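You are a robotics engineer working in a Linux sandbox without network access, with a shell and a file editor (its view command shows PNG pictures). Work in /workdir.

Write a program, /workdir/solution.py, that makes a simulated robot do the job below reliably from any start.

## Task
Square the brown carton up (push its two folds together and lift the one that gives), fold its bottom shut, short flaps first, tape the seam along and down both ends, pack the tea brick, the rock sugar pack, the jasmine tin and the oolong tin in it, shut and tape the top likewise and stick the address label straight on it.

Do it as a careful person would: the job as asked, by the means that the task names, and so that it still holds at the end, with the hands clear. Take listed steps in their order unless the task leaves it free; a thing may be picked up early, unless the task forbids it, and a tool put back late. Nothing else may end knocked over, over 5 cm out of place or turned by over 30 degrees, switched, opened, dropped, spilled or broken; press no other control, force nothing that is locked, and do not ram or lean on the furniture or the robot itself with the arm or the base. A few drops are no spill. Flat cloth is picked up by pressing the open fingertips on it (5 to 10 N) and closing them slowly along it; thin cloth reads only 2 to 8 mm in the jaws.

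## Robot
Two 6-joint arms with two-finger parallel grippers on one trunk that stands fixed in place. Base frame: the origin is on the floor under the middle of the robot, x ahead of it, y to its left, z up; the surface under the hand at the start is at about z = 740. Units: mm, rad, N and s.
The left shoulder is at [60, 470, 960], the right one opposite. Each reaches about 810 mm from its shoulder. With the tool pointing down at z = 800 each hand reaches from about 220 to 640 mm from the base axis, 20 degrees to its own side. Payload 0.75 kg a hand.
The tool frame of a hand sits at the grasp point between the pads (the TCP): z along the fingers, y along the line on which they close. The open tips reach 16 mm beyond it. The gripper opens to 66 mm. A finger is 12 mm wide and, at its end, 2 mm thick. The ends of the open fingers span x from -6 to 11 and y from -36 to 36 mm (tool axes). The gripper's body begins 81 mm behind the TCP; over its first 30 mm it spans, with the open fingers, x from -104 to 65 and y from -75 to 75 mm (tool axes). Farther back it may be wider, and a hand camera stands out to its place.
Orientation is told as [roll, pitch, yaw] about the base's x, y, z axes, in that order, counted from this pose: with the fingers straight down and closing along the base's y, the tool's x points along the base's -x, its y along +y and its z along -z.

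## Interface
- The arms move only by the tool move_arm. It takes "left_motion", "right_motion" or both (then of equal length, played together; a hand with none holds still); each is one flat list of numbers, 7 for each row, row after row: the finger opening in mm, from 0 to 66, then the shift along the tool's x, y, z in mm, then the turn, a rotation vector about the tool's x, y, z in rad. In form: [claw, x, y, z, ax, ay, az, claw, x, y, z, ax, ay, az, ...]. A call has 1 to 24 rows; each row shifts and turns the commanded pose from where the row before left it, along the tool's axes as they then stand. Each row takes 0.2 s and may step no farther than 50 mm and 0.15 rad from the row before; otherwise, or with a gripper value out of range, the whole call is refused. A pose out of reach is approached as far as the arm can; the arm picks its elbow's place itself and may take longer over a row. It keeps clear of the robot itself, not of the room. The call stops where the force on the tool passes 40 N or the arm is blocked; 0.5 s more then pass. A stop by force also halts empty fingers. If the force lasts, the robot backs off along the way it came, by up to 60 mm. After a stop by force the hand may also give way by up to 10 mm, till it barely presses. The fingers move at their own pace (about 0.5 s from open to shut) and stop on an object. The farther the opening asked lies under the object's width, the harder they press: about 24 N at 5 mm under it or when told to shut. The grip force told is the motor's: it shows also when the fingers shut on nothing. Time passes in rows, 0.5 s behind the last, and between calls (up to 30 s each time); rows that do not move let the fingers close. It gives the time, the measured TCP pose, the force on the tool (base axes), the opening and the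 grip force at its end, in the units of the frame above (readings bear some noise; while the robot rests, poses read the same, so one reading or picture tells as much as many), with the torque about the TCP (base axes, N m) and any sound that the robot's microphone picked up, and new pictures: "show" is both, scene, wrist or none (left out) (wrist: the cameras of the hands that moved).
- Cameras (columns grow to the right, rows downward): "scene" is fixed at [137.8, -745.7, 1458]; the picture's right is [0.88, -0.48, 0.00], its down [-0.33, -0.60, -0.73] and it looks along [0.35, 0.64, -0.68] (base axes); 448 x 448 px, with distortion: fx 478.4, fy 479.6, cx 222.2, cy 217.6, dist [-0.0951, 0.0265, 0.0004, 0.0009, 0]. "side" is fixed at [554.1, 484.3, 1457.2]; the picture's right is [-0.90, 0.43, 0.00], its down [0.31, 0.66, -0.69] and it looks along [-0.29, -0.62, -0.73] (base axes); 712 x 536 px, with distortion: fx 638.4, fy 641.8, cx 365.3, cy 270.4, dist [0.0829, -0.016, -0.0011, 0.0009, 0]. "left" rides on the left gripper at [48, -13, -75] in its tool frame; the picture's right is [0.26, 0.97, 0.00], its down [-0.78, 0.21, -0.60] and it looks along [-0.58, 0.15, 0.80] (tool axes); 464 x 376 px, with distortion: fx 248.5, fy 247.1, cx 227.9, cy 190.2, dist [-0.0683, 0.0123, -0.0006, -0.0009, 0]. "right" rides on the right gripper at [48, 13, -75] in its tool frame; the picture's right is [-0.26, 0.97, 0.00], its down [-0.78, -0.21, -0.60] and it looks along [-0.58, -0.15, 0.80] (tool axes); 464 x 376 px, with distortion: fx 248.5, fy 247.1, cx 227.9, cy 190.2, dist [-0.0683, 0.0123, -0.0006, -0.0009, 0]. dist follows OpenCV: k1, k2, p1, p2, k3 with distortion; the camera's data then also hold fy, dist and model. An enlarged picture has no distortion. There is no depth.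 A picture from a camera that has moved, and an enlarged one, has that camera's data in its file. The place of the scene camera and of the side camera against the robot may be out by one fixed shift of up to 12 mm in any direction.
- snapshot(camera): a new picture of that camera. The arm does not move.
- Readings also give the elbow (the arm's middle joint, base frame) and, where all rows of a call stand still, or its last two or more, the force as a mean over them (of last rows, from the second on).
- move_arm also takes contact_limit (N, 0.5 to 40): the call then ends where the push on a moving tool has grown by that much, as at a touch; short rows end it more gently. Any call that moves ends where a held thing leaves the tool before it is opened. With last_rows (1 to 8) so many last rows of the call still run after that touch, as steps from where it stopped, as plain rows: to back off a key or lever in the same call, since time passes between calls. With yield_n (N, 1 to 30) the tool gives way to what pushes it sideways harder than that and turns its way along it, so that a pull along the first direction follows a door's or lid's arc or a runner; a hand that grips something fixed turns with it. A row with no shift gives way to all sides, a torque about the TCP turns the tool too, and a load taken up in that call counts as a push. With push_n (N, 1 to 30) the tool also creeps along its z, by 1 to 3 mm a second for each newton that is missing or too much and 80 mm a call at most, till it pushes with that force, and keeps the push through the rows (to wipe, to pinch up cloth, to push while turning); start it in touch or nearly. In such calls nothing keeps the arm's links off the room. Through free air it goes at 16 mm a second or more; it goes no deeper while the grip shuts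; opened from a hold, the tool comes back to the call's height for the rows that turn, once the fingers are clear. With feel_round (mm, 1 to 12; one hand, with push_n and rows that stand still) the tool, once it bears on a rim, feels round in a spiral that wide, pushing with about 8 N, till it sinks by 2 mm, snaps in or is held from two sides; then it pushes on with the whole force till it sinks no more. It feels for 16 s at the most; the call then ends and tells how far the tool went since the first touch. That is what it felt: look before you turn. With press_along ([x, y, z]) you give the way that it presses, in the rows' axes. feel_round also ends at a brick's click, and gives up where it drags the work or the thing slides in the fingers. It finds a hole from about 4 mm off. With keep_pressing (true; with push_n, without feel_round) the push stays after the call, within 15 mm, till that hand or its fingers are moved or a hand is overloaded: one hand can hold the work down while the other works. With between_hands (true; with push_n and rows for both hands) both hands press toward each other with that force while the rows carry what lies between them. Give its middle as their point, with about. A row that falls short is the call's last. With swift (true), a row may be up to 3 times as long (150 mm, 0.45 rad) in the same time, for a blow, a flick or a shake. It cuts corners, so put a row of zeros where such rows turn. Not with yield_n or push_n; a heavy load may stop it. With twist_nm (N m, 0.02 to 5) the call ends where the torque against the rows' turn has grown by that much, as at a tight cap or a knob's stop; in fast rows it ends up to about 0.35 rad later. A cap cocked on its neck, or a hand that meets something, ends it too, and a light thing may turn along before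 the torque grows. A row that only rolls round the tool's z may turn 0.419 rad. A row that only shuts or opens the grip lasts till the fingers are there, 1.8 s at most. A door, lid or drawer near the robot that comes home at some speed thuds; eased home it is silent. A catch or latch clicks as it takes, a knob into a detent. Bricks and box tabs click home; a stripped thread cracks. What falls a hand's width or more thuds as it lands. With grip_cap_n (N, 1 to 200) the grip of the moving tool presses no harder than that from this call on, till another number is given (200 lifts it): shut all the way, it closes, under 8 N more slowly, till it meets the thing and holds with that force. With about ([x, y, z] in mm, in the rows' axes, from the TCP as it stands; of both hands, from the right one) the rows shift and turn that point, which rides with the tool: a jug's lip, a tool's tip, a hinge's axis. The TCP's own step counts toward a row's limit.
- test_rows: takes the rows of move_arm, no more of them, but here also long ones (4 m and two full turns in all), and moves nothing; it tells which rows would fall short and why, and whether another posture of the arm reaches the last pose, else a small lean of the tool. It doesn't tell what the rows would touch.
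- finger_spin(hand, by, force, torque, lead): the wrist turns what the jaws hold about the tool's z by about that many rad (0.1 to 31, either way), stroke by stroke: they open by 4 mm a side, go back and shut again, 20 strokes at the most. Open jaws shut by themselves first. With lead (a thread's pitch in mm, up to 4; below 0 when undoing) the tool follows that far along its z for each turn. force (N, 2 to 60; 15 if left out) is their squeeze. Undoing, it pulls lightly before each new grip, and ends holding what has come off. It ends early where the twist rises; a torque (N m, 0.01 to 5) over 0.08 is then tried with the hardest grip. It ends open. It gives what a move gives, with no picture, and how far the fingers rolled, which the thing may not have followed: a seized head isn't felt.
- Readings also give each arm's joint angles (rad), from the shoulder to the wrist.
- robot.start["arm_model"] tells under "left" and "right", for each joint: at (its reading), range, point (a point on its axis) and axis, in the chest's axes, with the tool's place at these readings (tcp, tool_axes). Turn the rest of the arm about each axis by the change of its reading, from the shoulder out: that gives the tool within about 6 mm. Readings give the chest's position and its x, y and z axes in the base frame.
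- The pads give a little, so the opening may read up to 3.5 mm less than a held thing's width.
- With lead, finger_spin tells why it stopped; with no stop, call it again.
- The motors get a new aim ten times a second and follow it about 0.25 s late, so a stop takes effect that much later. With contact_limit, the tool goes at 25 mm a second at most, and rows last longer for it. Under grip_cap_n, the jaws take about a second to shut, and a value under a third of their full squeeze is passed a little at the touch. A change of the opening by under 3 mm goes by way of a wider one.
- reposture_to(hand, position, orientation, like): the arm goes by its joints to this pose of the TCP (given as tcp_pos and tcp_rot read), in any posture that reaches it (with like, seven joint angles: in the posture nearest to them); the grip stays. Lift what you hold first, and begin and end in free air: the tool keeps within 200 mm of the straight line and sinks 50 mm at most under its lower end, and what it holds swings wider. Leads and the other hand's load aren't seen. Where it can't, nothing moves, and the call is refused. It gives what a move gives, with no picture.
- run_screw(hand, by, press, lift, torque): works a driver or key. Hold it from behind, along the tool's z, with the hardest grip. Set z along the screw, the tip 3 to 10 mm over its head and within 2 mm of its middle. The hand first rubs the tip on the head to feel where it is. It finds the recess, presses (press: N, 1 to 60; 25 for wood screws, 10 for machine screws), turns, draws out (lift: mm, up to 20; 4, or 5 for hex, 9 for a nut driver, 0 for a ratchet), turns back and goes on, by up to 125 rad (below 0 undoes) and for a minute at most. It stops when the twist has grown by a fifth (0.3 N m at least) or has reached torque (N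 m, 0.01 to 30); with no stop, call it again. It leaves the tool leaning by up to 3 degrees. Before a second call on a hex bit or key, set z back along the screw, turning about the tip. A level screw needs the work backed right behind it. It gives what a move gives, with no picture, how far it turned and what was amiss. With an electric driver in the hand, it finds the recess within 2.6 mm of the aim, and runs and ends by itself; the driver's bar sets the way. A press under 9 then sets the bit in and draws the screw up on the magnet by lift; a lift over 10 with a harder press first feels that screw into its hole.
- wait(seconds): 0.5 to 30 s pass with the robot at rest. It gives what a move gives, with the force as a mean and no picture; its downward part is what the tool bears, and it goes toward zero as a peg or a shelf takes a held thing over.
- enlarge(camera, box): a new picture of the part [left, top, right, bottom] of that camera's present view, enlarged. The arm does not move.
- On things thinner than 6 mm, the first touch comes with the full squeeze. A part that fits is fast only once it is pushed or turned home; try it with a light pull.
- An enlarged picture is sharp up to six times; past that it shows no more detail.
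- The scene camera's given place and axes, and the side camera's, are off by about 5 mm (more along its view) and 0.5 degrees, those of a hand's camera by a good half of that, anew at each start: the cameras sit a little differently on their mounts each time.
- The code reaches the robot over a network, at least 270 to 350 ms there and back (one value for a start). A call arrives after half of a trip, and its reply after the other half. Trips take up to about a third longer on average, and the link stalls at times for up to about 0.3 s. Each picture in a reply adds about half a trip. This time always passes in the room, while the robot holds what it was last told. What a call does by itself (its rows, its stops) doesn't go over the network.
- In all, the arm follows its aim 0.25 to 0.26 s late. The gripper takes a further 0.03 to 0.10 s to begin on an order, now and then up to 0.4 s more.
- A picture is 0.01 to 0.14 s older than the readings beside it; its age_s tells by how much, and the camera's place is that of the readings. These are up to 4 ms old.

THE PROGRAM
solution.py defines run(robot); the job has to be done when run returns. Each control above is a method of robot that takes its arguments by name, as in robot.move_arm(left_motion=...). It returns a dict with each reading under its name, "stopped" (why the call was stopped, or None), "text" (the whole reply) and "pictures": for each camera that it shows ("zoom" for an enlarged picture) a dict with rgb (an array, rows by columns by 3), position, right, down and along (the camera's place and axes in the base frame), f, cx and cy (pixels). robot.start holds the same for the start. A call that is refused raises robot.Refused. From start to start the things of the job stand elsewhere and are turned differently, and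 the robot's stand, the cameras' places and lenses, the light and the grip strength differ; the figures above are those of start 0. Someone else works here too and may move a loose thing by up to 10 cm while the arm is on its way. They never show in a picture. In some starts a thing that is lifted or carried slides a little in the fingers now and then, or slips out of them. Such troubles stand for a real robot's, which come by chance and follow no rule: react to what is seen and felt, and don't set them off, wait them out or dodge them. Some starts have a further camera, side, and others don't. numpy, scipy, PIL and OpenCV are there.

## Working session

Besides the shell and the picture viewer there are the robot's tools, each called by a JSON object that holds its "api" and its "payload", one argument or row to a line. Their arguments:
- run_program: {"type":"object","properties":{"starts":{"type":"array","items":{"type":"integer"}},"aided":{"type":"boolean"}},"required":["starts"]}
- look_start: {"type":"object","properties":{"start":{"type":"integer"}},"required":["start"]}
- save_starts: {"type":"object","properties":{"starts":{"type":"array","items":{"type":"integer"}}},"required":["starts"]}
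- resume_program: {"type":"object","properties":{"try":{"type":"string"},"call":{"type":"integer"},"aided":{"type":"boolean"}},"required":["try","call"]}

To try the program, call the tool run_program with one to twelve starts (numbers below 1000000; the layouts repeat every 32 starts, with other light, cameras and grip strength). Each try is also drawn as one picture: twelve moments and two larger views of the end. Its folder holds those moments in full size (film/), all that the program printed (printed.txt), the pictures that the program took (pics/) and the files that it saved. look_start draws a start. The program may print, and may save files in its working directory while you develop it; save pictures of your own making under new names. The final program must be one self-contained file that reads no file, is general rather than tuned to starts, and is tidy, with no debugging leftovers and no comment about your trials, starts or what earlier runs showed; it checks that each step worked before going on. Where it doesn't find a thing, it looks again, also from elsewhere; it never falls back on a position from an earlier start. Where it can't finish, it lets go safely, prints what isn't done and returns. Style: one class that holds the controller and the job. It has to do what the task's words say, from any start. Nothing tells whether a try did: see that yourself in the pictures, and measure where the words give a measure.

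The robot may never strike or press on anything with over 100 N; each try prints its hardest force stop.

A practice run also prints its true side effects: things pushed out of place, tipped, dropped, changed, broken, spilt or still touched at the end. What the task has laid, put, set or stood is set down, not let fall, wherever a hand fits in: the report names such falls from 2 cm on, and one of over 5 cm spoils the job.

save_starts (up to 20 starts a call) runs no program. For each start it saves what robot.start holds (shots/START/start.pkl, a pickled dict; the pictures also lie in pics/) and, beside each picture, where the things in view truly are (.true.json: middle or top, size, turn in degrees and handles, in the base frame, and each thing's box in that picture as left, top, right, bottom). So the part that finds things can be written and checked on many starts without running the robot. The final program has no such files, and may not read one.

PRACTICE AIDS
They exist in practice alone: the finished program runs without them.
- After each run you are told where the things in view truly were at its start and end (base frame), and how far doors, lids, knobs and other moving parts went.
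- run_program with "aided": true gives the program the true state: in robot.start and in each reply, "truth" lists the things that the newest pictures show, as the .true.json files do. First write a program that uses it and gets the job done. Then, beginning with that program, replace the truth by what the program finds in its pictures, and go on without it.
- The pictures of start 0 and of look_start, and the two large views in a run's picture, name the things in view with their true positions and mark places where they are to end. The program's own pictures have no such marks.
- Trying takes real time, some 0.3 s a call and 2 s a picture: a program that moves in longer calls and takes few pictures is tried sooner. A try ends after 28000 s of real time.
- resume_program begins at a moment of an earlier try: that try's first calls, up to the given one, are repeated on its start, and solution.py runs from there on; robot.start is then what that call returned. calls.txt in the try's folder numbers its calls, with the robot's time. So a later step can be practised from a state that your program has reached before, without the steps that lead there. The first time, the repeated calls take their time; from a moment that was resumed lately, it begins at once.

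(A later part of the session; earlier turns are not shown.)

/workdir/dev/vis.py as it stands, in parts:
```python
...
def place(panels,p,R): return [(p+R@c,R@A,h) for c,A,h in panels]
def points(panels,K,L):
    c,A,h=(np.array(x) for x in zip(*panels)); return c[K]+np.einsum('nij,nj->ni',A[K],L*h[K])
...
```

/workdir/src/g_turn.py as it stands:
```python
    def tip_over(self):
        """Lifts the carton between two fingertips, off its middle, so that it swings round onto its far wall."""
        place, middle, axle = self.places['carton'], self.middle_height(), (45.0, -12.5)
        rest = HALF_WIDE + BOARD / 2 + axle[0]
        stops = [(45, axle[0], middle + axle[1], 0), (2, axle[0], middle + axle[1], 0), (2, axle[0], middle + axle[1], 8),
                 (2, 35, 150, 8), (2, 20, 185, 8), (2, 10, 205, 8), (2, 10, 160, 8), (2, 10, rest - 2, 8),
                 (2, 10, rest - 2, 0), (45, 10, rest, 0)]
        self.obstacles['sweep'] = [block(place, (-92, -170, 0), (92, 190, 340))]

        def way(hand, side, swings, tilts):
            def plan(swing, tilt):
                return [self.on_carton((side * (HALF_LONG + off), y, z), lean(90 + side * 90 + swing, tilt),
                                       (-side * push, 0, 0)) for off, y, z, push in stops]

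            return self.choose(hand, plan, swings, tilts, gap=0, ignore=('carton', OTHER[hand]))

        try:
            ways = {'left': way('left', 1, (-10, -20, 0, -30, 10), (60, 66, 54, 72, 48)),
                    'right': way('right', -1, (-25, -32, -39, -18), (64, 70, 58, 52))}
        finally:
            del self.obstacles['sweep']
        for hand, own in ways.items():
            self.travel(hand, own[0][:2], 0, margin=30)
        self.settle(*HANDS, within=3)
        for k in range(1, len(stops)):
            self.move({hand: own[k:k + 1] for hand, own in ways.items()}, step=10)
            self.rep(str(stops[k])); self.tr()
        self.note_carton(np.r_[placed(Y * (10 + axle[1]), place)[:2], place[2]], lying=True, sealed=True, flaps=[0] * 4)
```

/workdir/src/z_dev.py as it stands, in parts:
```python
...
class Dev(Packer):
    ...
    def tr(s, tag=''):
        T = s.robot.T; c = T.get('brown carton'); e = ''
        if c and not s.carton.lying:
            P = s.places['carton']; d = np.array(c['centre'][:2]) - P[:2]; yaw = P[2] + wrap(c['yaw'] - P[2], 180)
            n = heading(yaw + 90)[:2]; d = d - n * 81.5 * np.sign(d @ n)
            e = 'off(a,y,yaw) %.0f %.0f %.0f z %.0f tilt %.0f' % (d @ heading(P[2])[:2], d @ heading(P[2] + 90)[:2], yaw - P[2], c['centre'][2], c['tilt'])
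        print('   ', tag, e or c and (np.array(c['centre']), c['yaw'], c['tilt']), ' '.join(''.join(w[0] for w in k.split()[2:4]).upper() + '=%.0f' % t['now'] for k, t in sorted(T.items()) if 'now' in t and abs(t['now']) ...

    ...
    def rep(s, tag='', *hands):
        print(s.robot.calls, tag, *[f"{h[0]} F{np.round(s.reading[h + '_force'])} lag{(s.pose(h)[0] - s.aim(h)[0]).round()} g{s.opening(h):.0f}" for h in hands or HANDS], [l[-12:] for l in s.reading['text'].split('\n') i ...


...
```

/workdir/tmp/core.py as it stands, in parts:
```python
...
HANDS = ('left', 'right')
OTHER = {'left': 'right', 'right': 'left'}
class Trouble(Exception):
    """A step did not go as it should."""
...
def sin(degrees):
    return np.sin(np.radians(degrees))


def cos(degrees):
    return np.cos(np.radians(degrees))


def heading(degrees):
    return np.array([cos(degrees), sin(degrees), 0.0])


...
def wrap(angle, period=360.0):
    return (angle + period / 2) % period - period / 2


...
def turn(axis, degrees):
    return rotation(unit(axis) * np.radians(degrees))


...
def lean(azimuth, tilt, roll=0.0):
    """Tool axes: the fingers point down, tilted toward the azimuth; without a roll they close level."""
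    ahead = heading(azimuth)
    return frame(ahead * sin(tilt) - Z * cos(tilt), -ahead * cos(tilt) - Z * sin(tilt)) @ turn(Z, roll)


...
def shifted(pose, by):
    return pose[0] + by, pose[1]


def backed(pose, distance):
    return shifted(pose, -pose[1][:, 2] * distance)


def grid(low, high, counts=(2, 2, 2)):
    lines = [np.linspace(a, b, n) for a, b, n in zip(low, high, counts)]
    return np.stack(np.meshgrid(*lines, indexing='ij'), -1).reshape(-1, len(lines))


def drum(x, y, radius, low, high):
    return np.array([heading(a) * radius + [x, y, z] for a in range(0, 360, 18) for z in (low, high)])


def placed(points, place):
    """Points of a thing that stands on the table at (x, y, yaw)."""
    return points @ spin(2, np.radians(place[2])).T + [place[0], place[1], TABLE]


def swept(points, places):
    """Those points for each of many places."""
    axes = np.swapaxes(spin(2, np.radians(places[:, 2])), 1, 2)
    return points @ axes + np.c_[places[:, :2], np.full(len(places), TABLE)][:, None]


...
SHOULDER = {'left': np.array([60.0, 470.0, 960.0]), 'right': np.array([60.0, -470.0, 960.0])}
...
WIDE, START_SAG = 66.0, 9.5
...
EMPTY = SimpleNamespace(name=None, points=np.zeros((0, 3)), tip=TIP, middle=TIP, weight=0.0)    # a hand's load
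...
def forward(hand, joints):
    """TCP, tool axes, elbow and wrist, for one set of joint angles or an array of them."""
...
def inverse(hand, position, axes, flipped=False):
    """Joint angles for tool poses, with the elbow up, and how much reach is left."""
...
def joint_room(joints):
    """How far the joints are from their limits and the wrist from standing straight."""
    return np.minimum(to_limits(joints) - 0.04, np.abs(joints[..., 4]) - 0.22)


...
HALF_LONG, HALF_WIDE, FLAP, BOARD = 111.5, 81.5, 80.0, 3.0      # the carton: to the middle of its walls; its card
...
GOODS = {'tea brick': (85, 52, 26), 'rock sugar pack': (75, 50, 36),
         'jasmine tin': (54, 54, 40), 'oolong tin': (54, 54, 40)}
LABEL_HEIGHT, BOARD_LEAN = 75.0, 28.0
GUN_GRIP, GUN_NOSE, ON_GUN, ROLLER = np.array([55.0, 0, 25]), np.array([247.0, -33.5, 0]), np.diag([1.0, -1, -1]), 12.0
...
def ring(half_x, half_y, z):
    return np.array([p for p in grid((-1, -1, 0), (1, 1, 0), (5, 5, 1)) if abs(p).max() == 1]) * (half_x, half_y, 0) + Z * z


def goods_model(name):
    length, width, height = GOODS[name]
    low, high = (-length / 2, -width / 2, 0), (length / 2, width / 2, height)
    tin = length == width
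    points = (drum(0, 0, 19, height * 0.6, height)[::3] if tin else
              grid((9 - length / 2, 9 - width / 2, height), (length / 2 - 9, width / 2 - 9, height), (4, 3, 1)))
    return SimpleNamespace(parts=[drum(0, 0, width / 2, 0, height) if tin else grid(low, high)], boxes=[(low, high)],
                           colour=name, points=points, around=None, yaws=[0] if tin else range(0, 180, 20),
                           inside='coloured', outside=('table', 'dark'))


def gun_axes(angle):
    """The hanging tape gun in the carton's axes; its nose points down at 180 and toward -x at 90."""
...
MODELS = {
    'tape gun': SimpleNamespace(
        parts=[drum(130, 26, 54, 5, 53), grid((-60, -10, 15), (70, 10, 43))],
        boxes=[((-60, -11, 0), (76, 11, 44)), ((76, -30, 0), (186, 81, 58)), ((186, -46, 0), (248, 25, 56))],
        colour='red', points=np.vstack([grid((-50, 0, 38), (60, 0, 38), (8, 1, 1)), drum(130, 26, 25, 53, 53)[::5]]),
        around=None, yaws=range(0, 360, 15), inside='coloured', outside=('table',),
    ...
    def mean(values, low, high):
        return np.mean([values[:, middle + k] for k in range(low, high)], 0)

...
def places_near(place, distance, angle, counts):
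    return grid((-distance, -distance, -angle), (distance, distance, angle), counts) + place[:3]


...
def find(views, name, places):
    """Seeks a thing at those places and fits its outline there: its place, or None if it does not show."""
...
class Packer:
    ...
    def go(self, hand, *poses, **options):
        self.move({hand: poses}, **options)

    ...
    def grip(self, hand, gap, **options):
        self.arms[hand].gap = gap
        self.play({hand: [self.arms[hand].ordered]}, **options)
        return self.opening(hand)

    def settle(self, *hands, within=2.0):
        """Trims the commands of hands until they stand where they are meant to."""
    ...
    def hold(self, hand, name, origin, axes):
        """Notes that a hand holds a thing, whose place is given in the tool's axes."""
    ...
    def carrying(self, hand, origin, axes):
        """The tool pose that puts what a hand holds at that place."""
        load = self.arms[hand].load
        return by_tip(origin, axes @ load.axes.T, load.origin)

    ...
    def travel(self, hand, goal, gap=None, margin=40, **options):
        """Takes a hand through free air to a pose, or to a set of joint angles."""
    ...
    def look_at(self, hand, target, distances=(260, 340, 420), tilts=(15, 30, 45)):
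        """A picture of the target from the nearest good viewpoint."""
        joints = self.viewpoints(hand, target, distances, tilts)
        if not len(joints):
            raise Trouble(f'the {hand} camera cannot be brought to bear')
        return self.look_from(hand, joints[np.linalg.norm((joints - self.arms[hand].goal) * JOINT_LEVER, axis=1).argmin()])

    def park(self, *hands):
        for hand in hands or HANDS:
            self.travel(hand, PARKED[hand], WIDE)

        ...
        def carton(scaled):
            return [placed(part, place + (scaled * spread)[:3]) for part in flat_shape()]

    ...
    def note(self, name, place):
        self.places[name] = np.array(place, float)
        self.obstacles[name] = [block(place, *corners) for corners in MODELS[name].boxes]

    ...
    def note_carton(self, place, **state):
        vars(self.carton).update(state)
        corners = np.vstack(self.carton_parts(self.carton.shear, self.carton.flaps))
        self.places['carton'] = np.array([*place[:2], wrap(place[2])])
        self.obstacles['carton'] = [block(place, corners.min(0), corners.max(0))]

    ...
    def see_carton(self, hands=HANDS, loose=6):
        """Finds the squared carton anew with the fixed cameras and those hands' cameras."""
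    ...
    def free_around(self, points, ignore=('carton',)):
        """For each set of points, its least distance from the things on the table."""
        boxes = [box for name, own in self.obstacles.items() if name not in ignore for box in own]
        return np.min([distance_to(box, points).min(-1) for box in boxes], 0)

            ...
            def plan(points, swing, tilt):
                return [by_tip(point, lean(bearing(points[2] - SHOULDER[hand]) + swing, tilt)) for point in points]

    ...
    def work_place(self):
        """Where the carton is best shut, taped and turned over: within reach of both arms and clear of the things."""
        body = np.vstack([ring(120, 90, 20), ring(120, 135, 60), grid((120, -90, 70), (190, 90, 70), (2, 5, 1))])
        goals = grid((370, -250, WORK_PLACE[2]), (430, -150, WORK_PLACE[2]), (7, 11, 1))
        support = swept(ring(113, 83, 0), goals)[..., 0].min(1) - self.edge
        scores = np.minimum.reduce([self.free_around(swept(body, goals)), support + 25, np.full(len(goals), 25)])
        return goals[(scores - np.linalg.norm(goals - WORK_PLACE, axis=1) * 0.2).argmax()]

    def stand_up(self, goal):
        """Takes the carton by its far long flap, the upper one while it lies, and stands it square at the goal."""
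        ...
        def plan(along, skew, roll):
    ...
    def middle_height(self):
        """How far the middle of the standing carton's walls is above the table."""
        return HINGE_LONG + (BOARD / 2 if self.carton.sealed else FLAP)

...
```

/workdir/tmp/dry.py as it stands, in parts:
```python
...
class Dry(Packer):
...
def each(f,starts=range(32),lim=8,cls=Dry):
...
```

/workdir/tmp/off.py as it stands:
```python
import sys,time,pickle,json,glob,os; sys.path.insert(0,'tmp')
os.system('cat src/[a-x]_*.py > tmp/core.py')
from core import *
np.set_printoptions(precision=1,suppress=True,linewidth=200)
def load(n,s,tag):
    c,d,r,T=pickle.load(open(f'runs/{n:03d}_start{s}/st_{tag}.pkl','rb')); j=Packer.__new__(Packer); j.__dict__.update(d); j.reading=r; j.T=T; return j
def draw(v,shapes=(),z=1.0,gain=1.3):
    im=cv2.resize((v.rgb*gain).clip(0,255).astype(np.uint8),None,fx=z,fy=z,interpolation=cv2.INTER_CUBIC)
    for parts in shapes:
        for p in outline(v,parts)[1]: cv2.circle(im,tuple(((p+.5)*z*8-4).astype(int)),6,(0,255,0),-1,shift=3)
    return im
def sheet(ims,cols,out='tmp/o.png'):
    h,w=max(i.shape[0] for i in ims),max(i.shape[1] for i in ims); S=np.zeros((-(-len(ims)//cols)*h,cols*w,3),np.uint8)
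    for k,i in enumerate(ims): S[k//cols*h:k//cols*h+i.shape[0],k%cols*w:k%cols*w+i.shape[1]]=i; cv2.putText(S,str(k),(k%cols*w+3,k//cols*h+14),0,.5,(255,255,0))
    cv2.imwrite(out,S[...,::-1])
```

{"api": "resume_program", "payload": {
  "try": "085_start20",
  "call": 269,
  "aided": true
}}

```text
start 20: the program ran to its end; ended at 629 s after 40 calls; force stops 0; side effects: none; picture: runs/087_start20/film.png
truly, at the start (base frame, mm): tea brick middle [459.0, 28.0, 753.0], turned 38.0 degrees; brown carton inside top [494.0, -162.0, 823.0], turned -119.0 degrees; rock sugar pack middle [338.0, 165.0, 758.0], turned -128.0 degrees; jasmine tin middle [342.0, -2.0, 760.0], turned -118.0 degrees; oolong tin middle [432.0, 221.0, 760.0], turned 81.0 degrees; address label middle [606.0, 90.0, 815.0], turned -127.0 degrees; brown carton back bottom flap middle [376.0, -279.0, 751.0], turned to 0.0 degrees (shut 90.0, open 0.0); brown carton front bottom flap middle [453.0, -140.0, 742.0], turned to 0.0 degrees (shut 90.0, open 0.0); brown carton left bottom flap middle [471.0, -115.0, 748.0], turned to 0.0 degrees (shut 90.0, open 0.0); brown carton right bottom flap middle [364.0, -308.0, 745.0], turned to -0.0 degrees (shut 90.0, open 0.0); brown carton back wall middle [456.0, -324.0, 751.0], turned to 178.0 degrees (shut 90.0, open 0.0); brown carton left wall middle [548.0, -157.0, 748.0], turned to 2.0 degrees (shut 90.0, open 0.0); brown carton right wall middle [441.0, -350.0, 745.0], turned to 2.0 degrees (shut 90.0, open 0.0); brown carton back top flap middle [535.0, -368.0, 751.0], turned to 0.0 degrees (shut 90.0, open 0.0); brown carton front top flap middle [613.0, -228.0, 742.0], turned to 0.0 degrees (shut 90.0, open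 0.0); brown carton left top flap middle [624.0, -200.0, 748.0], turned to 0.0 degrees (shut 90.0, open 0.0)
truly, at the end (base frame, mm): brown carton middle [486.0, -169.0, 792.0], turned -70.0 degrees; tea brick middle [459.0, 28.0, 753.0], turned 38.0 degrees; rock sugar pack middle [338.0, 165.0, 758.0], turned -128.0 degrees; jasmine tin middle [342.0, -2.0, 760.0], turned -118.0 degrees; oolong tin middle [432.0, 221.0, 760.0], turned 81.0 degrees; address label middle [606.0, 90.0, 815.0], turned -127.0 degrees; brown carton back top flap middle [333.0, -225.0, 884.0], turned to 0.9 degrees (shut 90.0, open 0.0); brown carton right top flap middle [447.0, -302.0, 880.0], turned to 0.3 degrees (shut 90.0, open 0.0); brown carton left top flap middle [371.0, -92.0, 880.0], turned to -0.1 degrees (shut 90.0, open 0.0); brown carton back wall middle [332.0, -225.0, 792.0], turned to 90.4 degrees (shut 90.0, open 0.0); brown carton right wall middle [447.0, -302.0, 792.0], turned to 89.6 degrees (shut 90.0, open 0.0); brown carton front top flap middle [486.0, -169.0, 884.0], turned to 0.1 degrees (shut 90.0, open 0.0); brown carton right bottom flap middle [433.0, -264.0, 746.0], turned to 89.8 degrees (shut 90.0, open 0.0); brown carton back bottom flap middle [371.0, -211.0, 742.0], turned to 90.1 degrees (shut 90.0, open 0.0); brown carton left wall middle [371.0, -92.0, 792.0], turned to 89.6 degrees (shut 90.0, open 0.0); brown carton front bottom flap middle [448.0, -183.0, 742.0], turned to 90.1 degrees (shut 90.0, open 0.0)
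truly, parts that move: brown carton back bottom flap turns from 90 (shut) to 0 (open) degrees: 0 at the start, 0 to 90.2 on the way, 90.1 at the end; brown carton front bottom flap turns from 90 (shut) to 0 (open) degrees: 0 at the start, 0 to 90.2 on the way, 90.1 at the end; brown carton left bottom flap turns from 90 (shut) to 0 (open) degrees: 0 at the start, 0 to 89.9 on the way, 89.8 at the end; brown carton right bottom flap turns from 90 (shut) to 0 (open) degrees: -0 at the start, -0 to 89.9 on the way, 89.8 at the end; brown carton back wall turns from 90 (shut) to 0 (open) degrees: 178 at the start, 90.4 to 178 on the way, 90.4 at the end; brown carton left wall turns from 90 (shut) to 0 (open) degrees: 2 at the start, 2 to 89.6 on the way, 89.6 at the end; brown carton right wall turns from 90 (shut) to 0 (open) degrees: 2 at the start, 2 to 89.6 on the way, 89.6 at the end; brown carton back top flap turns from 90 (shut) to 0 (open) degrees: 0 at the start, 0 to 1.4 on the way, 0.9 at the end
275 before seen [ 400.9 -179.6  107.8    0.5   89.2   92.4   88.    90. ] agree 0.71 true-seen [ 4.1 -0.9]
        off(a,y,yaw) -1 -3 0 z 871 tilt 90 BB=90 FB=90 LB=90 LW=90 RB=90
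279 (2, 45.0, 118.0, 0) l F[-3.  7.  2.] lag[2. 0. 1.] g0 r F[ 5. -6. -4.] lag[ 4. -7. -0.] g0 
     off(a,y,yaw) -5 -4 0 z 871 tilt 90 BB=90 FB=90 LB=90 LW=90 RB=90
280 (2, 45.0, 118.0, 8) l F[-4. 14. -1.] lag[ 4.  0. -0.] g0 r F[  7. -12.  -2.] lag[ 3. -7. -1.] g0 
     off(a,y,yaw) -7 -5 -1 z 871 tilt 90 BB=90 FB=90 LB=90 LW=90 RB=90
281 (2, 35, 150, 8) l F[-3.  9. -2.] lag[ 1. -2. -2.] g0 r F[ 2. -9. -4.] lag[ 2. -8. -1.] g0 
     off(a,y,yaw) -7 -18 -1 z 912 tilt 106 BB=90 FB=90 LB=90 LW=90 RB=90
282 (2, 20, 185, 8) l F[-4.  9. -3.] lag[ 0. -1.  1.] g0 r F[ 3. -9. -4.] lag[ 0. -8. -2.] g0 
     off(a,y,yaw) -5 -55 0 z 966 tilt 151 BB=90 FB=90 LB=90 LW=90 RB=90
283 (2, 10, 205, 8) l F[-4.  9. -4.] lag[ 1. -2.  1.] g0 r F[  2. -10.  -4.] lag[ 2. -9. -3.] g0 
     off(a,y,yaw) -6 -65 0 z 986 tilt 151 BB=90 FB=90 LB=90 LW=90 RB=90
284 (2, 10, 160, 8) l F[-2.  9.  3.] lag[5. 1. 1.] g0 r F[  3. -10.   2.] lag[ 2. -7. -0.] g0 
     off(a,y,yaw) -6 -69 -1 z 943 tilt 152 BB=90 FB=90 LB=90 LW=90 RB=90
285 (2, 10, 126.0, 8) l F[-1.  8.  2.] lag[11.  3.  1.] g0 r F[  3. -10.   1.] lag[ 1. -6. -1.] g0 
     off(a,y,yaw) -2 75 -2 z 909 tilt 178 BB=90 FB=90 LB=90 LW=90 RB=90
286 (2, 10, 126.0, 0) l F[0. 0. 1.] lag[ 3.  1. -2.] g0 r F[-2.  0.  0.] lag[ 3. -6. -1.] g0 
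     off(a,y,yaw) -5 76 0 z 905 tilt 180 BB=90 FB=90 LB=90 LW=90 RB=90
287 (45, 10, 128.0, 0) l F[ 2. -3. -3.] lag[ 1. -2.  1.] g0 r F[-4.  1.  1.] lag[-0. -2.  0.] g0 
     off(a,y,yaw) -5 76 0 z 905 tilt 180 BB=90 FB=90 LB=90 LW=90 RB=90
293 lying seen [ 404.2 -181.9  107.2   -0.7    0.1   -0.7    1.9   -0.6] agree 0.68 true-seen [ 3.8 -0.6]
        (array([ 408., -182.,  905.]), -72.0, 180) BB=90 FB=90 LB=90 LW=90 RB=90
[lying call 293 t 596 cpu 4]
301 set l F[ 0. -0. -1.] lag[ 1. -1.  6.] g66 r F[2. 1. 5.] lag[ 4. -2.  1.] g2 
     off(a,y,yaw) -10 -6 0 z 792 tilt 90 BB=90 FB=90 LB=90 LW=90 RB=90
309 up seen [ 405.4 -196.9  109.9   -0.4    0.7    0.1    0.3    0.2] agree 0.71 true-seen [ 3.6 -0.1]
        off(a,y,yaw) -1 -4 0 z 792 tilt 90 BB=90 FB=90 LB=90 LW=90 RB=90
[up call 309 t 627 cpu 8]
```

```bash
cd /workdir; python3 - <<'EOF'
import re
p='src/g_turn.py'; s=open(p).read()
a=s.index("        place, middle, axle"); b=s.index("        self.obstacles['sweep']")
s=s[:a]+"""        place, near, below = self.places['carton'], 56.0, 25.0
        start, rest = self.middle_height() - below, HALF_WIDE + near
        stops = [(45, near, start, 0), (2, near, start, 0), (2, near, start, 8), (2, near, 200, 8), (2, 45, 168, 8),
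                 (2, below, rest, 8), (2, below, rest, 0), (45, below, rest, 0)]
"""+s[b:]
s=s.replace("self.note_carton(np.r_[placed(Y * (10 + axle[1]), place)[:2], place[2]], lying","self.note_carton(place, lying")
open(p,'w').write(s)
EOF
cat > tmp/pack.py <<'EOF'
from off import *
from scipy.optimize import minimize
RIM=183
def dense(gap):
    f=[grid((-3-24*t,gap/2,16-62*t),(8+11*t,gap/2+2+24*t,16-62*t),(2,2,1))*[1,s,1] for t in np.linspace(0,1,8) for s in(-1,1)]
    return np.vstack(f+[grid((-20,-75,-98),(20,75,-72),(2,7,2)),grid((-108,-21,-133),(-65,21,-93),(4,2,4)),grid((42,2,-92),(62,24,-72)),grid((-40,-25,-165),(20,25,-98),(2,2,6)),drum(0,0,33,-200,-165)[::2],drum(0,0,33,-200,-182)[1::2]])
def shell(P):
    d=np.minimum(110-abs(P[...,0]),80-abs(P[...,1])); up=P[...,2]-RIM
    return np.where(up<0,d,np.where(d>0,np.hypot(d,up),up))
NAMES=list(GOODS); OFF=[15,12,0,0]; DEPTH=[4,6,6,6]
PLACE=np.array([400.,-180,110])
def pose(k,v):
    L,W,H=GOODS[NAMES[k]]; x,y,az,tilt=v
    return np.array([x,y,8+H-DEPTH[k]])-heading(az)*OFF[k],lean(az,tilt)
def rim(k,v):
    L,W,H=GOODS[NAMES[k]]
    return (drum(0,0,27,8,8+H) if k>1 else np.vstack([ring(L/2,W/2,8)]))@turn(Z,v[2]).T+[v[0],v[1],0]
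def dist(k,v,P):
    L,W,H=GOODS[NAMES[k]]; q=(P-[v[0],v[1],0])@turn(Z,v[2])
    if k>1: r=np.hypot(q[:,0],q[:,1])-27
    else:
        o=abs(q[:,:2])-[L/2,W/2]; r=np.linalg.norm(np.maximum(o,0),axis=1)+np.minimum(o.max(1),0)
    up=q[:,2]-8-H
    return np.where(up<0,r,np.hypot(np.maximum(r,0),up))
HP=[dense(GOODS[n][1]+9) for n in NAMES]
def terms(V):
    V=V.reshape(4,4); out=[]
    for k,v in enumerate(V):
        p,R=pose(k,v); P=p+HP[k]@R.T; r=rim(k,v)
        out+=[np.sort(shell(P))[:3],[shell(r).min()]]
        for j in range(k): out+=[[dist(j,V[j],r).min()+2,dist(j,V[j],P).min()+2]]
        for up in (0,190):
            q,sl=inverse('right',placed(p+Z*up,PLACE),turn(Z,110)@R)
            out+=[[sl*.5,joint_room(q)*80,np.linalg.norm((forward('right',q)[3]-SHOULDER['right'])[:2])-190]]
    return np.concatenate(out)
def one(seed):
    g=np.random.default_rng(seed); a=g.uniform(0,360)+g.permutation(4)*90+g.normal(0,15,4)
    V=np.c_[cos(a)*55,sin(a)*35,a+g.normal(0,30,4),np.full(4,28)]
    r=minimize(lambda z:-z[-1],np.r_[V.ravel(),-20],method='SLSQP',jac=lambda z:-np.eye(17)[-1],constraints={'type':'ineq','fun':lambda z:terms(z[:-1])-z[-1]},options=dict(maxiter=70,eps=1e-2),bounds=[(None,None),(None,None),(None,None),(10,42)]*4+[(None,None)])
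    V=r.x[:-1].reshape(4,4); V[:,2]=wrap(V[:,2]); return terms(V).min(),V
if __name__=='__main__':
    from multiprocessing import Pool
    with Pool(2) as p: R=sorted(p.map(one,range(int(sys.argv[1]))),key=lambda r:-r[0])
    for s,V in R[:12]: print('%.1f'%s,V.round().astype(int).tolist())
EOF
time OMP_NUM_THREADS=1 python3 tmp/pack.py 160
```

```text
Still running in the background as job /tmp/bash_jobs.1000/ad9698a6ba58 (pid 10122).
```

```bash
cat /tmp/bash_jobs.1000/ad9698a6ba58/stdout; tail -3 /tmp/bash_jobs.1000/ad9698a6ba58/stderr
```

```text
5.7 [[-52, -28, -144, 22], [45, -31, -39, 27], [52, 35, 42, 36], [-65, 34, 135, 35]]
5.7 [[-35, -28, -144, 22], [26, 31, 38, 28], [-51, 30, 139, 35], [46, -23, -39, 27]]
5.4 [[19, -28, -37, 22], [-44, 32, 144, 30], [-63, -29, -143, 35], [50, 19, 57, 28]]
4.5 [[55, -28, -40, 23], [-34, -34, -146, 34], [-55, 23, 134, 29], [1, 33, 41, 33]]
4.5 [[-52, 30, 146, 27], [67, 1, 1, 40], [-3, -27, -40, 28], [-60, -33, -139, 33]]
4.2 [[-56, -29, -141, 24], [-7, 33, 143, 30], [22, -36, -47, 36], [65, 34, 49, 35]]
4.2 [[38, 31, 33, 29], [-52, 34, 147, 37], [50, -28, -47, 30], [-56, -30, -140, 31]]
4.2 [[-55, 29, 141, 23], [-2, -32, -136, 27], [-74, -30, -147, 40], [47, 15, 56, 25]]
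4.1 [[36, -29, -37, 25], [-46, 33, 141, 29], [57, 24, 33, 31], [-35, -40, -135, 38]]
4.0 [[-46, 31, 147, 30], [48, 33, 33, 34], [-41, -38, -137, 39], [52, -31, -41, 36]]
4.0 [[10, -30, -35, 24], [-47, 35, 148, 39], [70, 2, 2, 35], [-77, -30, -148, 41]]
3.9 [[49, -30, -35, 26], [-24, 32, 90, 26], [-61, -30, -140, 33], [64, 27, 33, 36]]
real	10m51.683s
user	17m21.117s
sys	0m0.501s
```

```bash
cd /workdir; cat > tmp/pack2.py <<'EOF'
from pack import *
import pack
pack.OFF[:]=[22,18,0,0]
CH,CW=float(sys.argv[1]),5
XY=grid((-84,-54,0),(84,54,0),(57,37,1))
def cands(k):
    out=[]
    for az in range(-180,180,5):
        best=np.full(len(XY),-99.); bt=np.zeros(len(XY))
        r=rim(k,(0,0,az,0)); ok=shell(XY[:,None]+r).min(1)>=CW; P0=XY[ok]
        if not ok.any(): continue
        b=np.full(len(P0),-99.); t=np.zeros(len(P0))
        for tilt in range(14,42,2):
            p,R=pose(k,(0,0,az,tilt)); P=p+HP[k]@R.T; P=P[P[:,2]<RIM+15]
            d405=((P-p)@R)[:,0]<-60
            c=(shell(P0[:,None]+P)-d405*4).min(1)
            for up in (0,190):
                q,sl=inverse('right',placed(P0+p+Z*up,PLACE),np.broadcast_to(turn(Z,110)@R,(len(P0),3,3)))
                c=np.where((sl>25)&(joint_room(q)>.12),c,-99)
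            t=np.where(c>b,tilt,t); b=np.maximum(b,c)
        g=b>=CH; out.append(np.c_[P0[g,:2],np.full(g.sum(),az),t[g],b[g]])
    return np.vstack(out)
C=[cands(k) for k in range(3)]; C.append(C[2]); print([len(c) for c in C])
def outl(k,V):
    L,W,H=GOODS[NAMES[k]]; r=drum(0,0,27,0,0)[::2] if k>1 else ring(L/2,W/2,0)
    f=grid((-pack.OFF[k]-22,W/2+10,0),(-pack.OFF[k]+14,W/2+10,0),(3,1,1)); f=np.vstack([f,f*[1,-1,1]])
    return [swept(p,V[:,:3])[...,:2] for p in (r,f)]
O=[outl(k,C[k]) for k in range(4)]
def dto(k,V,P):
    L,W,H=GOODS[NAMES[k]]; d=P-V[...,None,:2]; c,s=cos(V[...,None,2]),sin(V[...,None,2])
    if k>1: return (np.linalg.norm(d,axis=-1)-27).min(-1)
    o=np.stack([abs(d[...,0]*c+d[...,1]*s)-L/2,abs(-d[...,0]*s+d[...,1]*c)-W/2],-1)
    return (np.linalg.norm(np.maximum(o,0),axis=-1)+np.minimum(o.max(-1),0)).min(-1)
def score(k,idx):
    s=np.full(len(C[k]),99.)
    for j in range(4):
        if j==k: continue
        v=C[j][idx[j]]
        s=np.minimum(s,dto(j,v,O[k][0])); s=np.minimum(s,dto(k,C[k],O[j][0][idx[j]]))
        s=np.minimum(s,4+(dto(j,v,O[k][1]) if j<k else dto(k,C[k],O[j][1][idx[j]])))
    return s
g=np.random.default_rng(0); R={}; t0=time.time()
while time.time()-t0<60:
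    idx=[g.integers(len(c)) for c in C]
    for it in range(5):
        for k in g.permutation(4):
            s=score(k,idx); idx[k]=(s+C[k][:,4]*.15).argmax()
    R[tuple(idx)]=min(score(k,idx)[idx[k]] for k in range(4))
for idx,s in sorted(R.items(),key=lambda r:-r[1])[:7]: print('%.1f'%s,[C[k][i].round().astype(int).tolist() for k,i in enumerate(idx)])
EOF
(OMP_NUM_THREADS=1 python3 tmp/pack2.py 5 > tmp/p5.txt &  sleep 2; OMP_NUM_THREADS=1 python3 tmp/pack2.py 8 > tmp/p8.txt; wait); cat tmp/p5.txt tmp/p8.txt
```

```text
[42, 48, 346, 346]
-3.5 [[12, 0, 0, 14, 5], [-66, 0, -180, 28, 5], [78, 0, 0, 40, 5], [78, 0, 0, 40, 5]]
-4.3 [[60, 0, 0, 26, 5], [-66, 0, -180, 28, 5], [-6, -33, -135, 36, 5], [-6, -33, -135, 36, 5]]
-4.3 [[-60, 0, -180, 26, 5], [66, 0, 0, 28, 5], [6, 33, 45, 36, 5], [6, 33, 45, 36, 5]]
-4.5 [[60, 0, 0, 26, 5], [-66, 0, -180, 28, 5], [-6, 0, -180, 14, 5], [-6, 0, -180, 14, 5]]
-4.5 [[-60, 0, -180, 26, 5], [18, 0, 0, 14, 5], [78, 0, 0, 40, 5], [78, 0, 0, 40, 5]]
-4.5 [[-60, 0, -180, 26, 5], [66, 0, 0, 28, 5], [6, 0, -180, 14, 5], [6, 0, -180, 14, 5]]
-5.0 [[42, 0, 0, 16, 5], [42, 0, 0, 20, 5], [-42, 33, 140, 36, 6], [-66, -33, -140, 38, 5]]
[0, 0, 0, 0]Traceback (most recent call last):
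  File "/workdir/tmp/pack2.py", line 44, in <module>
    idx=[g.integers(len(c)) for c in C]
         ~~~~~~~~~~^^^^^^^^
  File "numpy/random/_generator.pyx", line 677, in numpy.random._generator.Generator.integers
  File "numpy/random/_bounded_integers.pyx", line 1334, in numpy.random._bounded_integers._rand_int64
ValueError: high <= 0
```

```bash
cd /workdir; python3 - <<'EOF'
s=open('tmp/pack.py').read()
s=s.replace("grid((-108,-21,-133),(-65,21,-93),(4,2,4))","grid((-21,-21,-23),(21,21,0),(4,2,3))@turn(Y,25).T+[-82.5,0,-104.6]")
s=s.replace("drum(0,0,33,-200,-165)[::2],drum(0,0,33,-200,-182)[1::2]","drum(0,0,28,-200,-165)[::2],drum(0,0,28,-200,-182)[1::2]")
s=s.replace("DEPTH=[4,6,6,6]","DEPTH=[0,1,1,1]")
open('tmp/pack.py','w').write(s)
s=open('tmp/pack2.py').read()
s=s.replace("-d405*4","").replace("pack.OFF[:]=[22,18,0,0]","pack.OFF[:]=[int(sys.argv[2]),int(sys.argv[3]),0,0]").replace("t0<60","t0<15").replace("[:7]","[:4]")
open('tmp/pack2.py','w').write(s)
EOF
python3 -c "
import sys; sys.path.insert(0,'tmp')
from pack import *
print((grid((-21,0,-23),(21,0,0),(2,1,2))@turn(Y,25).T+[-82.5,0,-104.6]))"
export OMP_NUM_THREADS=1
for a in "4 0 0" "7 0 0"; do (python3 tmp/pack2.py $a > "tmp/p_$a.txt" 2>&1 &) ; sleep 1; done; sleep 45; for a in "4 12 10" "7 -10 -8"; do (python3 tmp/pack2.py $a > "tmp/p_$a.txt" 2>&1 &) ; sleep 1; done; sleep 50; tail -n 6 tmp/p_*.txt
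```

```text
[[-111.3    0.  -116.6]
 [-101.5    0.   -95.7]
 [ -73.2    0.  -134.3]
 [ -63.5    0.  -113.5]]
==> tmp/p_4 0 0.txt <==
[2535, 3940, 5370, 5370]
19.1 [[39, -27, -35, 34, 5], [-45, 30, 145, 38, 5], [-66, -42, -130, 38, 4], [66, 42, 50, 38, 4]]
16.9 [[33, 27, 40, 30, 7], [-48, -30, -145, 38, 5], [-66, 42, 130, 38, 4], [75, -30, -35, 38, 5]]
16.6 [[-42, 27, 145, 34, 5], [36, -30, -35, 38, 5], [66, 42, 50, 38, 4], [-66, -42, -130, 38, 4]]
15.8 [[36, 27, 40, 30, 7], [-48, -30, -145, 38, 5], [-66, 42, 130, 38, 4], [75, -30, -35, 38, 5]]

==> tmp/p_4 12 10.txt <==
[1186, 2677, 5370, 5370]
20.8 [[36, -27, -35, 24, 5], [-45, 33, 145, 34, 5], [-66, -42, -130, 38, 4], [66, 42, 50, 38, 4]]
20.8 [[-36, 27, 145, 24, 5], [45, -33, -35, 34, 5], [-66, -42, -130, 38, 4], [66, 42, 50, 38, 4]]
20.8 [[36, -27, -35, 24, 5], [-45, 33, 145, 34, 5], [66, 42, 50, 38, 4], [-66, -42, -130, 38, 4]]
20.8 [[-36, 27, 145, 24, 5], [45, -33, -35, 34, 5], [66, 42, 50, 38, 4], [-66, -42, -130, 38, 4]]

==> tmp/p_7 -10 -8.txt <==

==> tmp/p_7 0 0.txt <==
[202, 554, 1019, 1019]
11.6 [[36, -24, -40, 26, 7], [-42, 30, 135, 32, 8], [-66, -36, -135, 38, 8], [66, 36, 45, 38, 8]]
11.6 [[36, -24, -40, 26, 7], [-42, 30, 135, 32, 8], [66, 36, 45, 38, 8], [-66, -36, -135, 38, 8]]
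10.4 [[39, -24, -40, 26, 7], [-39, 30, 135, 32, 8], [-66, -36, -135, 38, 8], [66, 36, 45, 38, 8]]
10.4 [[-39, 24, 140, 26, 7], [39, -24, -40, 26, 7], [-66, -36, -135, 38, 8], [66, 36, 45, 38, 8]]
```

```bash
cd /workdir; cat > tmp/pack3.py <<'EOF'
from pack import *
import pack
pack.OFF[:]=[0]*4; pack.DEPTH[:]=[3,4,4,4]
def parts(k,v,up,V,held=True):
    p,R=pose(k,v); P=p+Z*up+HP[k]@R.T; r=rim(k,v)+Z*up
    c=[shell(P).min(),shell(r).min()]
    d=[min([dist(j,V[j],Q).min() for j in range(k)]+[99]) for Q in (r,P)]
    return c+d
def ev(V):
    return np.array([parts(k,v,0,V) for k,v in enumerate(V)])
V=np.array([[36,-24,-40,26],[-42,30,135,32],[-66,-36,-135,38],[66,36,45,38.]])
def f(V):
    e=ev(V); t=np.r_[e[:,0]*1.7,e[:,1]*1.7,e[1:,2],e[1:,3]+2]
    return -np.log(np.exp(-t/1.5).sum())*1.5
g=np.random.default_rng(0); b=f(V)
for i in range(9000):
    W=V.copy(); k=g.integers(4); W[k]+=g.integers(-1,2,4); W[:,3]=W[:,3].clip(20,38); s=f(W)
    if s>b-.03*g.random()*(i<7000): V,b=W,s
print(V.astype(int).tolist()); print(ev(V))
for k,v in enumerate(V):
    for sh,rad in ((.3,30),(.45,30),(.45,36),(.6,36)):
        az=v[2]+sh*(np.sign(v[2])*90-v[2]); e=np.r_[heading(az)[:2]*rad,az,v[3]]
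        print(k,sh,rad,'down',np.min([parts(k,e,u,V) for u in range(52,200,6)],0),'across',np.min([parts(k,e+(v-e)*t,52,V) for t in np.linspace(0,1,8)],0),'last',np.min([parts(k,v,u,V) for u in range(0,52,6)],0))
EOF
OMP_NUM_THREADS=1 python3 tmp/pack3.py
```

```text
[[37, -25, -41, 27], [-41, 28, 139, 30], [-68, -35, -137, 38], [68, 35, 43, 38]]
[[ 7.5  7.5 99.  99. ]
 [ 7.7  8.5 13.6 32.4]
 [ 7.8 15.2 13.4 13.6]
 [ 7.8 15.2 12.8 19.7]]
0 0.3 30 down [11.   5.5 99.  99. ] across [ 7.5  5.5 99.  99. ] last [ 7.5  7.5 99.  99. ]
0 0.45 30 down [ 9.4  3.6 99.  99. ] across [ 7.5  3.6 99.  99. ] last [ 7.5  7.5 99.  99. ]
0 0.45 36 down [14.7 -1.8 99.  99. ] across [ 7.5 -1.8 99.  99. ] last [ 7.5  7.5 99.  99. ]
0 0.6 36 down [14.5 -2.7 99.  99. ] across [ 7.5 -2.7 99.  99. ] last [ 7.5  7.5 99.  99. ]
1 0.3 30 down [ 7.7 10.2 26.  47.2] across [ 7.   8.5 26.  47.2] last [ 7.7  8.5 13.6 32.4]
1 0.45 30 down [ 7.   8.5 26.  45.3] across [ 7.   7.7 26.  45.3] last [ 7.7  8.5 13.6 32.4]
1 0.45 36 down [12.3  3.2 26.  48.4] across [ 7.7  3.2 26.  48.4] last [ 7.7  8.5 13.6 32.4]
1 0.6 36 down [11.9  2.4 26.  46.4] across [ 7.7  2.4 26.  46.4] last [ 7.7  8.5 13.6 32.4]
2 0.3 30 down [ 0.6 27.9 16.  35.1] across [ 0.6 15.2 16.  35.1] last [ 7.8 15.2 13.4 13.6]
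2 0.45 30 down [ 5.8 26.3 16.  35.8] across [ 5.1 15.2 16.  35.8] last [ 7.8 15.2 13.4 13.6]
2 0.45 36 down [11.2 20.9 16.  37.8] across [ 7.6 15.2 16.  37.8] last [ 7.8 15.2 13.4 13.6]
2 0.6 36 down [14.3 18.9 16.  38.8] across [ 7.8 15.2 16.  38.8] last [ 7.8 15.2 13.4 13.6]
3 0.3 30 down [ 0.6 27.9 16.  35.7] across [ 0.6 15.2 16.  35.7] last [ 7.8 15.2 12.8 19.7]
3 0.45 30 down [ 5.8 26.3 16.  34.7] across [ 5.1 15.2 16.  34.7] last [ 7.8 15.2 12.8 19.7]
3 0.45 36 down [11.2 20.9 16.  35.9] across [ 7.6 15.2 16.  35.9] last [ 7.8 15.2 12.8 19.7]
3 0.6 36 down [14.3 18.9 16.  34.8] across [ 7.8 15.2 16.  34.8] last [ 7.8 15.2 12.8 19.7]
```

```bash
cd /workdir; cat > tmp/pack4.py <<'EOF'
exec(open('tmp/pack3.py').read().split('g=np.random')[0])
V=np.array([[37,-25,-41,27],[-41,28,139,30],[-68,-35,-137,38],[68,35,43,38.]])
for k in (0,1,3):
    v=V[k]; print(k,v)
    for up in (175,150,130,115,100,85,70,55):
        best=max(((min(parts(k,e,up,V)[:2])-.03*abs(e[2]-v[2]),e.tolist()) for e in (np.array([x,y*np.sign(v[1]),v[2]+d*np.sign(np.sign(v[2])*90-v[2]),v[3]])*[np.sign(v[0]),1,1,1] for x in range(0,70,10) for y in range(0,44,4) for d in (0,10,20,30))))
        print('  ',up,'%.0f'%best[0],best[1])
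EOF
OMP_NUM_THREADS=1 python3 tmp/pack4.py
```

```text
0 [ 37. -25. -41.  27.]
   175 32 [20.0, -0.0, -41.0, 27.0]
   150 30 [30.0, -0.0, -71.0, 27.0]
   130 20 [40.0, -12.0, -41.0, 27.0]
   115 16 [40.0, -16.0, -41.0, 27.0]
   100 11 [50.0, -20.0, -41.0, 27.0]
   85 10 [50.0, -20.0, -41.0, 27.0]
   70 7 [50.0, -24.0, -41.0, 27.0]
   55 7 [50.0, -24.0, -41.0, 27.0]
1 [-41.  28. 139.  30.]
   175 37 [-0.0, 0.0, 139.0, 30.0]
   150 36 [-0.0, 0.0, 109.0, 30.0]
   130 24 [-0.0, 12.0, 139.0, 30.0]
   115 19 [-0.0, 16.0, 139.0, 30.0]
   100 13 [-0.0, 20.0, 139.0, 30.0]
   85 12 [-0.0, 24.0, 139.0, 30.0]
   70 8 [-0.0, 28.0, 139.0, 30.0]
   55 8 [-0.0, 28.0, 139.0, 30.0]
3 [68. 35. 43. 38.]
   175 53 [20.0, 0.0, 63.0, 38.0]
   150 38 [40.0, 8.0, 43.0, 38.0]
   130 29 [40.0, 16.0, 43.0, 38.0]
   115 23 [40.0, 24.0, 53.0, 38.0]
   100 18 [40.0, 32.0, 63.0, 38.0]
   85 17 [40.0, 36.0, 63.0, 38.0]
   70 15 [30.0, 36.0, 73.0, 38.0]
   55 15 [30.0, 36.0, 73.0, 38.0]
```

```bash
cd /workdir
python3 - <<'EOF'
p='src/b_vision.py'; s=open(p).read()
s=s.replace("""                           inside='coloured', outside=('table', 'dark'))


def gun_axes""","""                           inside='coloured', outside=('table', 'dark'), tip=np.zeros(3), middle=Z * height / 2,
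                           weight=length * width * height * (4e-6 if tin else 9e-6))


def alike(name, place):
    \"\"\"The places in which one of the goods looks as it does in this one.\"\"\"
    return place + Z * np.arange(0, 360, 15 if len(MODELS[name].yaws) == 1 else 180)[:, None]


def gripping(name, place, tilt, roll=0):
    \"\"\"Tool poses for one of the goods at that place: before it, on it, and with it lifted.\"\"\"
    pose = placed(Z * (GOODS[name][2] - 4), place), lean(place[2], tilt, roll)
    return [backed(pose, 70), pose, shifted(pose, Z * 65)]


def gun_axes""")
s=s.replace("""LABEL_HEIGHT, BOARD_LEAN""","""SLOTS = {'tea brick': (37, -25, -41, 27), 'rock sugar pack': (-41, 28, 139, 30),    # in the carton: x, y, yaw, and the
         'jasmine tin': (-68, -35, -137, 38), 'oolong tin': (68, 35, 43, 38)}       # tilt at which the hand fits in
LABEL_HEIGHT, BOARD_LEAN""",1)
open(p,'w').write(s)
EOF
cat > src/h_pack.py <<'EOF'

    # ------------------------------------------------------------------------------------------------------ packing

    def grasp_room(self, hand, name, places, tilt, roll=0):
        plans = [gripping(name, place, tilt, roll) for place in places]
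        return self.room(hand, plans, gap=WIDE, ignore=(name, 'table', OTHER[hand]))

    def pick(self, hand, name, tilt, roll=0):
        """Takes up one of the goods, after a last look at it between the open fingers."""
        places = alike(name, self.places[name])
        place = places[self.grasp_room(hand, name, places, tilt, roll).argmax()]
        self.park(OTHER[hand])
        self.travel(hand, gripping(name, place, tilt, roll)[0], WIDE, margin=30)
        self.settle(hand, within=3)
        seen = find(self.snap(hand), name, places_near(place, 12, 0, (3, 3, 1)))
        print('   pick', hand, name, place, seen, self.true_place(name))
        if seen is None or np.linalg.norm(seen[:2] - place[:2]) > 20:
            raise Trouble(f'the {name} has been moved')
        place = np.r_[seen[:2], seen[2] if len(places) == 2 else place[2]]
        way = gripping(name, place, tilt, roll)
        self.go(hand, backed(way[1], 38), step=20)
        self.settle(hand, within=1.5)
        self.go(hand, way[1], step=12)
        self.settle(hand, within=2.5)
        self.rep('on', hand)
        if abs(self.grip(hand, 0) - GOODS[name][1] + 1) > 5:
            self.grip(hand, WIDE)
            self.go(hand, way[0])
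            raise Trouble(f'the {name} was missed')
        self.rep('shut', hand); print(self.true_place(name))
        position, axes = self.pose(hand)
        self.hold(hand, name, (placed(np.zeros(3), place) - position) @ axes * [1, 0, 1], axes.T @ turn(Z, place[2]))
        self.go(hand, way[2], step=20)

    def put(self, hand, point, yaw, gap):
        """Lowers what a hand holds onto that point and lets go."""
        pose = self.carrying(hand, point, turn(Z, yaw))
        self.go(hand, shifted(pose, Z * 14), step=14)
        self.settle(hand)
        self.arms[hand].load = EMPTY
        self.go(hand, (*pose, -Z * 2), step=5)
        self.rep('down', hand)
        self.grip(hand, gap)
        return pose

    def bring_near(self, name):
        """Moves one of the goods to where the right hand can take it in the way that fits into the carton."""
        spots = grid((260, -40, 0), (500, 120, 345), (13, 9, 24))
        spots = spots[spots[:, 0] > self.edge + 55]
        spots = spots[self.free_around(swept(ring(GOODS[name][0] / 2, 27, 10), spots), (name,)) > 15]
        ready = np.minimum(self.grasp_room('right', name, spots, SLOTS[name][3]) - 8, 20)
        best = (np.linalg.norm(spots[:, :2] - (350, 30), axis=1) * 0.02 - ready).argsort()[:60]
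        goals, origins = [alike(name, spot) for spot in spots[best]], alike(name, self.places[name])
        plans = []
        for hand, tilt, roll in product(HANDS, (20, 32, 8, 44, 54), (0, 180)):
            taking = self.grasp_room(hand, name, origins, tilt, roll).max()
            if taking > max([0] + [plan[0] for plan in plans]):
                room = self.grasp_room(hand, name, np.vstack(goals), tilt, roll).reshape(len(best), -1)
                room = np.minimum(room, ready[best, None])
                k, way = np.unravel_index(room.argmax(), room.shape)
                plans.append((min(taking, room.max()) - len(plans), hand, tilt, roll, goals[k][way]))
        if not plans or max(plan[0] for plan in plans) < 0:
            raise Trouble(f'there is no room to take the {name}')
        _, hand, tilt, roll, goal = max(plans, key=lambda plan: plan[0])
        self.relay = _, hand, tilt, roll, goal
        self.pick(hand, name, tilt, roll)
        self.travel(hand, gripping(name, goal, tilt, roll)[2], margin=30)
        pose = self.put(hand, placed(np.zeros(3), goal), goal[2], WIDE)
        self.go(hand, (*backed(pose, 20), Z * 0), backed(pose, 70), step=20)
        self.note(name, goal)

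    def lower_in(self, name):
        """Sets what the right hand holds on the carton's floor; the hand passes between the flaps on a slant."""
        x, y, yaw, _ = SLOTS[name]

        def spot(up):
            point = np.array([x, y, 2 * BOARD + 1 + up]) - heading(yaw) * np.clip((up - 85) / 2, 0, 40)
            return placed(point, self.places['carton']), turn(Z, self.places['carton'][2] + yaw)

        self.travel('right', self.carrying('right', *spot(215)), margin=30)
        self.see_carton(('left',)); self.cs()
        way = [self.carrying('right', *spot(up)) for up in (215, 165, 110, 85, 50)]
        for pose in way[1:]:
            self.go('right', pose, step=14)
            self.settle('right'); self.rep('in', 'right'); self.tr()
        self.put('right', spot(0)[0], self.places['carton'][2] + yaw, GOODS[name][1] + 9)
        self.robot.snapshot(camera='scene'); self.tr(); print(self.true_place(name), spot(0)[0])
        self.go('right', (*way[-1], Z * 0), *way[-2::-1], step=14); self.tr()

    def pack(self, name):
        for _ in range(3):
            hand = 'right' if self.places[name][1] < 0 else 'left'
            self.park(OTHER[hand])
            place = self.see(name, hand)
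            if self.grasp_room('right', name, alike(name, place), SLOTS[name][3]).max() > 8:
                self.pick('right', name, SLOTS[name][3])
                return self.lower_in(name)
            self.bring_near(name)
        raise Trouble(f'the {name} cannot be brought within reach')
EOF
cat >> src/z_dev.py <<'EOF'


def true_place(s, name):
    t = s.robot.new.get(name)
    return t and (np.array(t['centre']), t['yaw'], t['tilt'])
Dev.true_place = true_place
EOF
cat > tmp/d6.py <<'EOF'
from dry import *
import core
class D(Dry):
    def see(s,name,hand):
        s.look_at(hand,placed(MODELS[name].points.mean(0),s.places[name])); s.cur=name; return s.places[name]
    def look_from(s,h,g): s.travel(h,g,WIDE)
    def snap(s,*a): return s
    def opening(s,h): return GOODS[s.cur][1]
    def true_place(s,n): return ''
    def cs(s): pass
    def bring_near(s,n):
        Dry.bring_near(s,n); r=s.relay; s.log.append('%s:%s%.0f/%d/%d'%(n[0],r[1][0],r[0],r[2],r[3]))
core.find=lambda v,name,pl: pl.mean(0)
core.print=lambda *a:None
def f(j):
    j.note_carton(j.work_place(),lying=False,sealed=True,flaps=[0]*4)
    for n in GOODS:
        j.held={n}
        try: j.pack(n)
        except Trouble as e: j.log.append('!!'+str(e)); j.obstacles.pop(n,None)
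    return ' '.join(j.log)
if __name__=='__main__': each(f,lim=4,cls=D)
EOF
time OMP_NUM_THREADS=1 python3 tmp/d6.py
```

```text
0 t:l13/20/180 r:l11/54/0 j:l20/20/0 | 
1 t:l0/20/0 r:l8/20/0 | 
2 t:l10/20/0 r:l15/20/0 | 
3 t:l3/20/0 r:l8/20/0 o:l20/20/0 | 
4 r:l20/20/0 j:l20/20/0 o:l20/20/0 | 
5 t:l12/20/0 r:l15/20/0 o:l20/20/0 | 
6 !!there is no room to take the tea brick !!there is no room to take the rock sugar pack | 
7 t:l20/20/0 r:l19/20/180 j:l20/20/0 o:r4/32/0 | 
8 t:l10/20/0 r:l16/20/0 o:l20/20/0 | 
9 t:l4/20/0 o:l20/20/0 | 
10 t:l20/20/0 r:l20/20/0 o:l20/20/0 | 
11 t:l9/20/0 o:l20/20/0 | 
12 t:l20/20/0 r:l20/20/0 o:l20/20/0 | pick l label -2
13 !!there is no room to take the tea brick r:l8/20/0 | 
14 t:l9/20/180 r:l20/20/0 | 
15 t:l10/20/0 r:l15/20/0 o:l20/20/0 | 
16 !!there is no room to take the tea brick !!there is no room to take the rock sugar pack o:l20/20/0 | 
17 !!there is no room to take the tea brick r:l17/20/0 o:l20/20/0 | 
18 t:l1/54/180 r:l20/20/0 j:l20/20/0 | pick l label -3
19 t:l20/20/0 r:l7/20/0 o:l20/20/0 | pick l label -2
20 t:l0/8/0 r:l20/20/0 o:l20/20/0 | 
21 t:l20/20/0 r:l20/20/0 j:l20/20/0 o:l20/20/0 | 
22 t:l17/8/180 r:l20/20/0 o:l20/20/0 | 
23 t:l4/20/0 r:l20/20/0 o:r5/32/0 | 
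24 t:l13/20/0 r:l20/20/0 | 
25 t:l19/20/0 r:l20/20/0 o:l20/20/0 | 
26 t:l2/20/0 r:l15/32/180 | pick l label 0
27 t:l11/20/0 r:l16/20/0 | 
28 t:l18/8/0 r:l20/20/0 | 
29 !!there is no room to take the tea brick r:l5/20/0 o:l20/20/0 | pick l label 2
30 t:l10/20/0 r:l15/20/0 o:l20/20/0 | 
31 t:l20/20/0 r:l20/20/0 o:l20/20/0 | 
real	3m24.980s
user	6m19.373s
sys	0m15.150s
```

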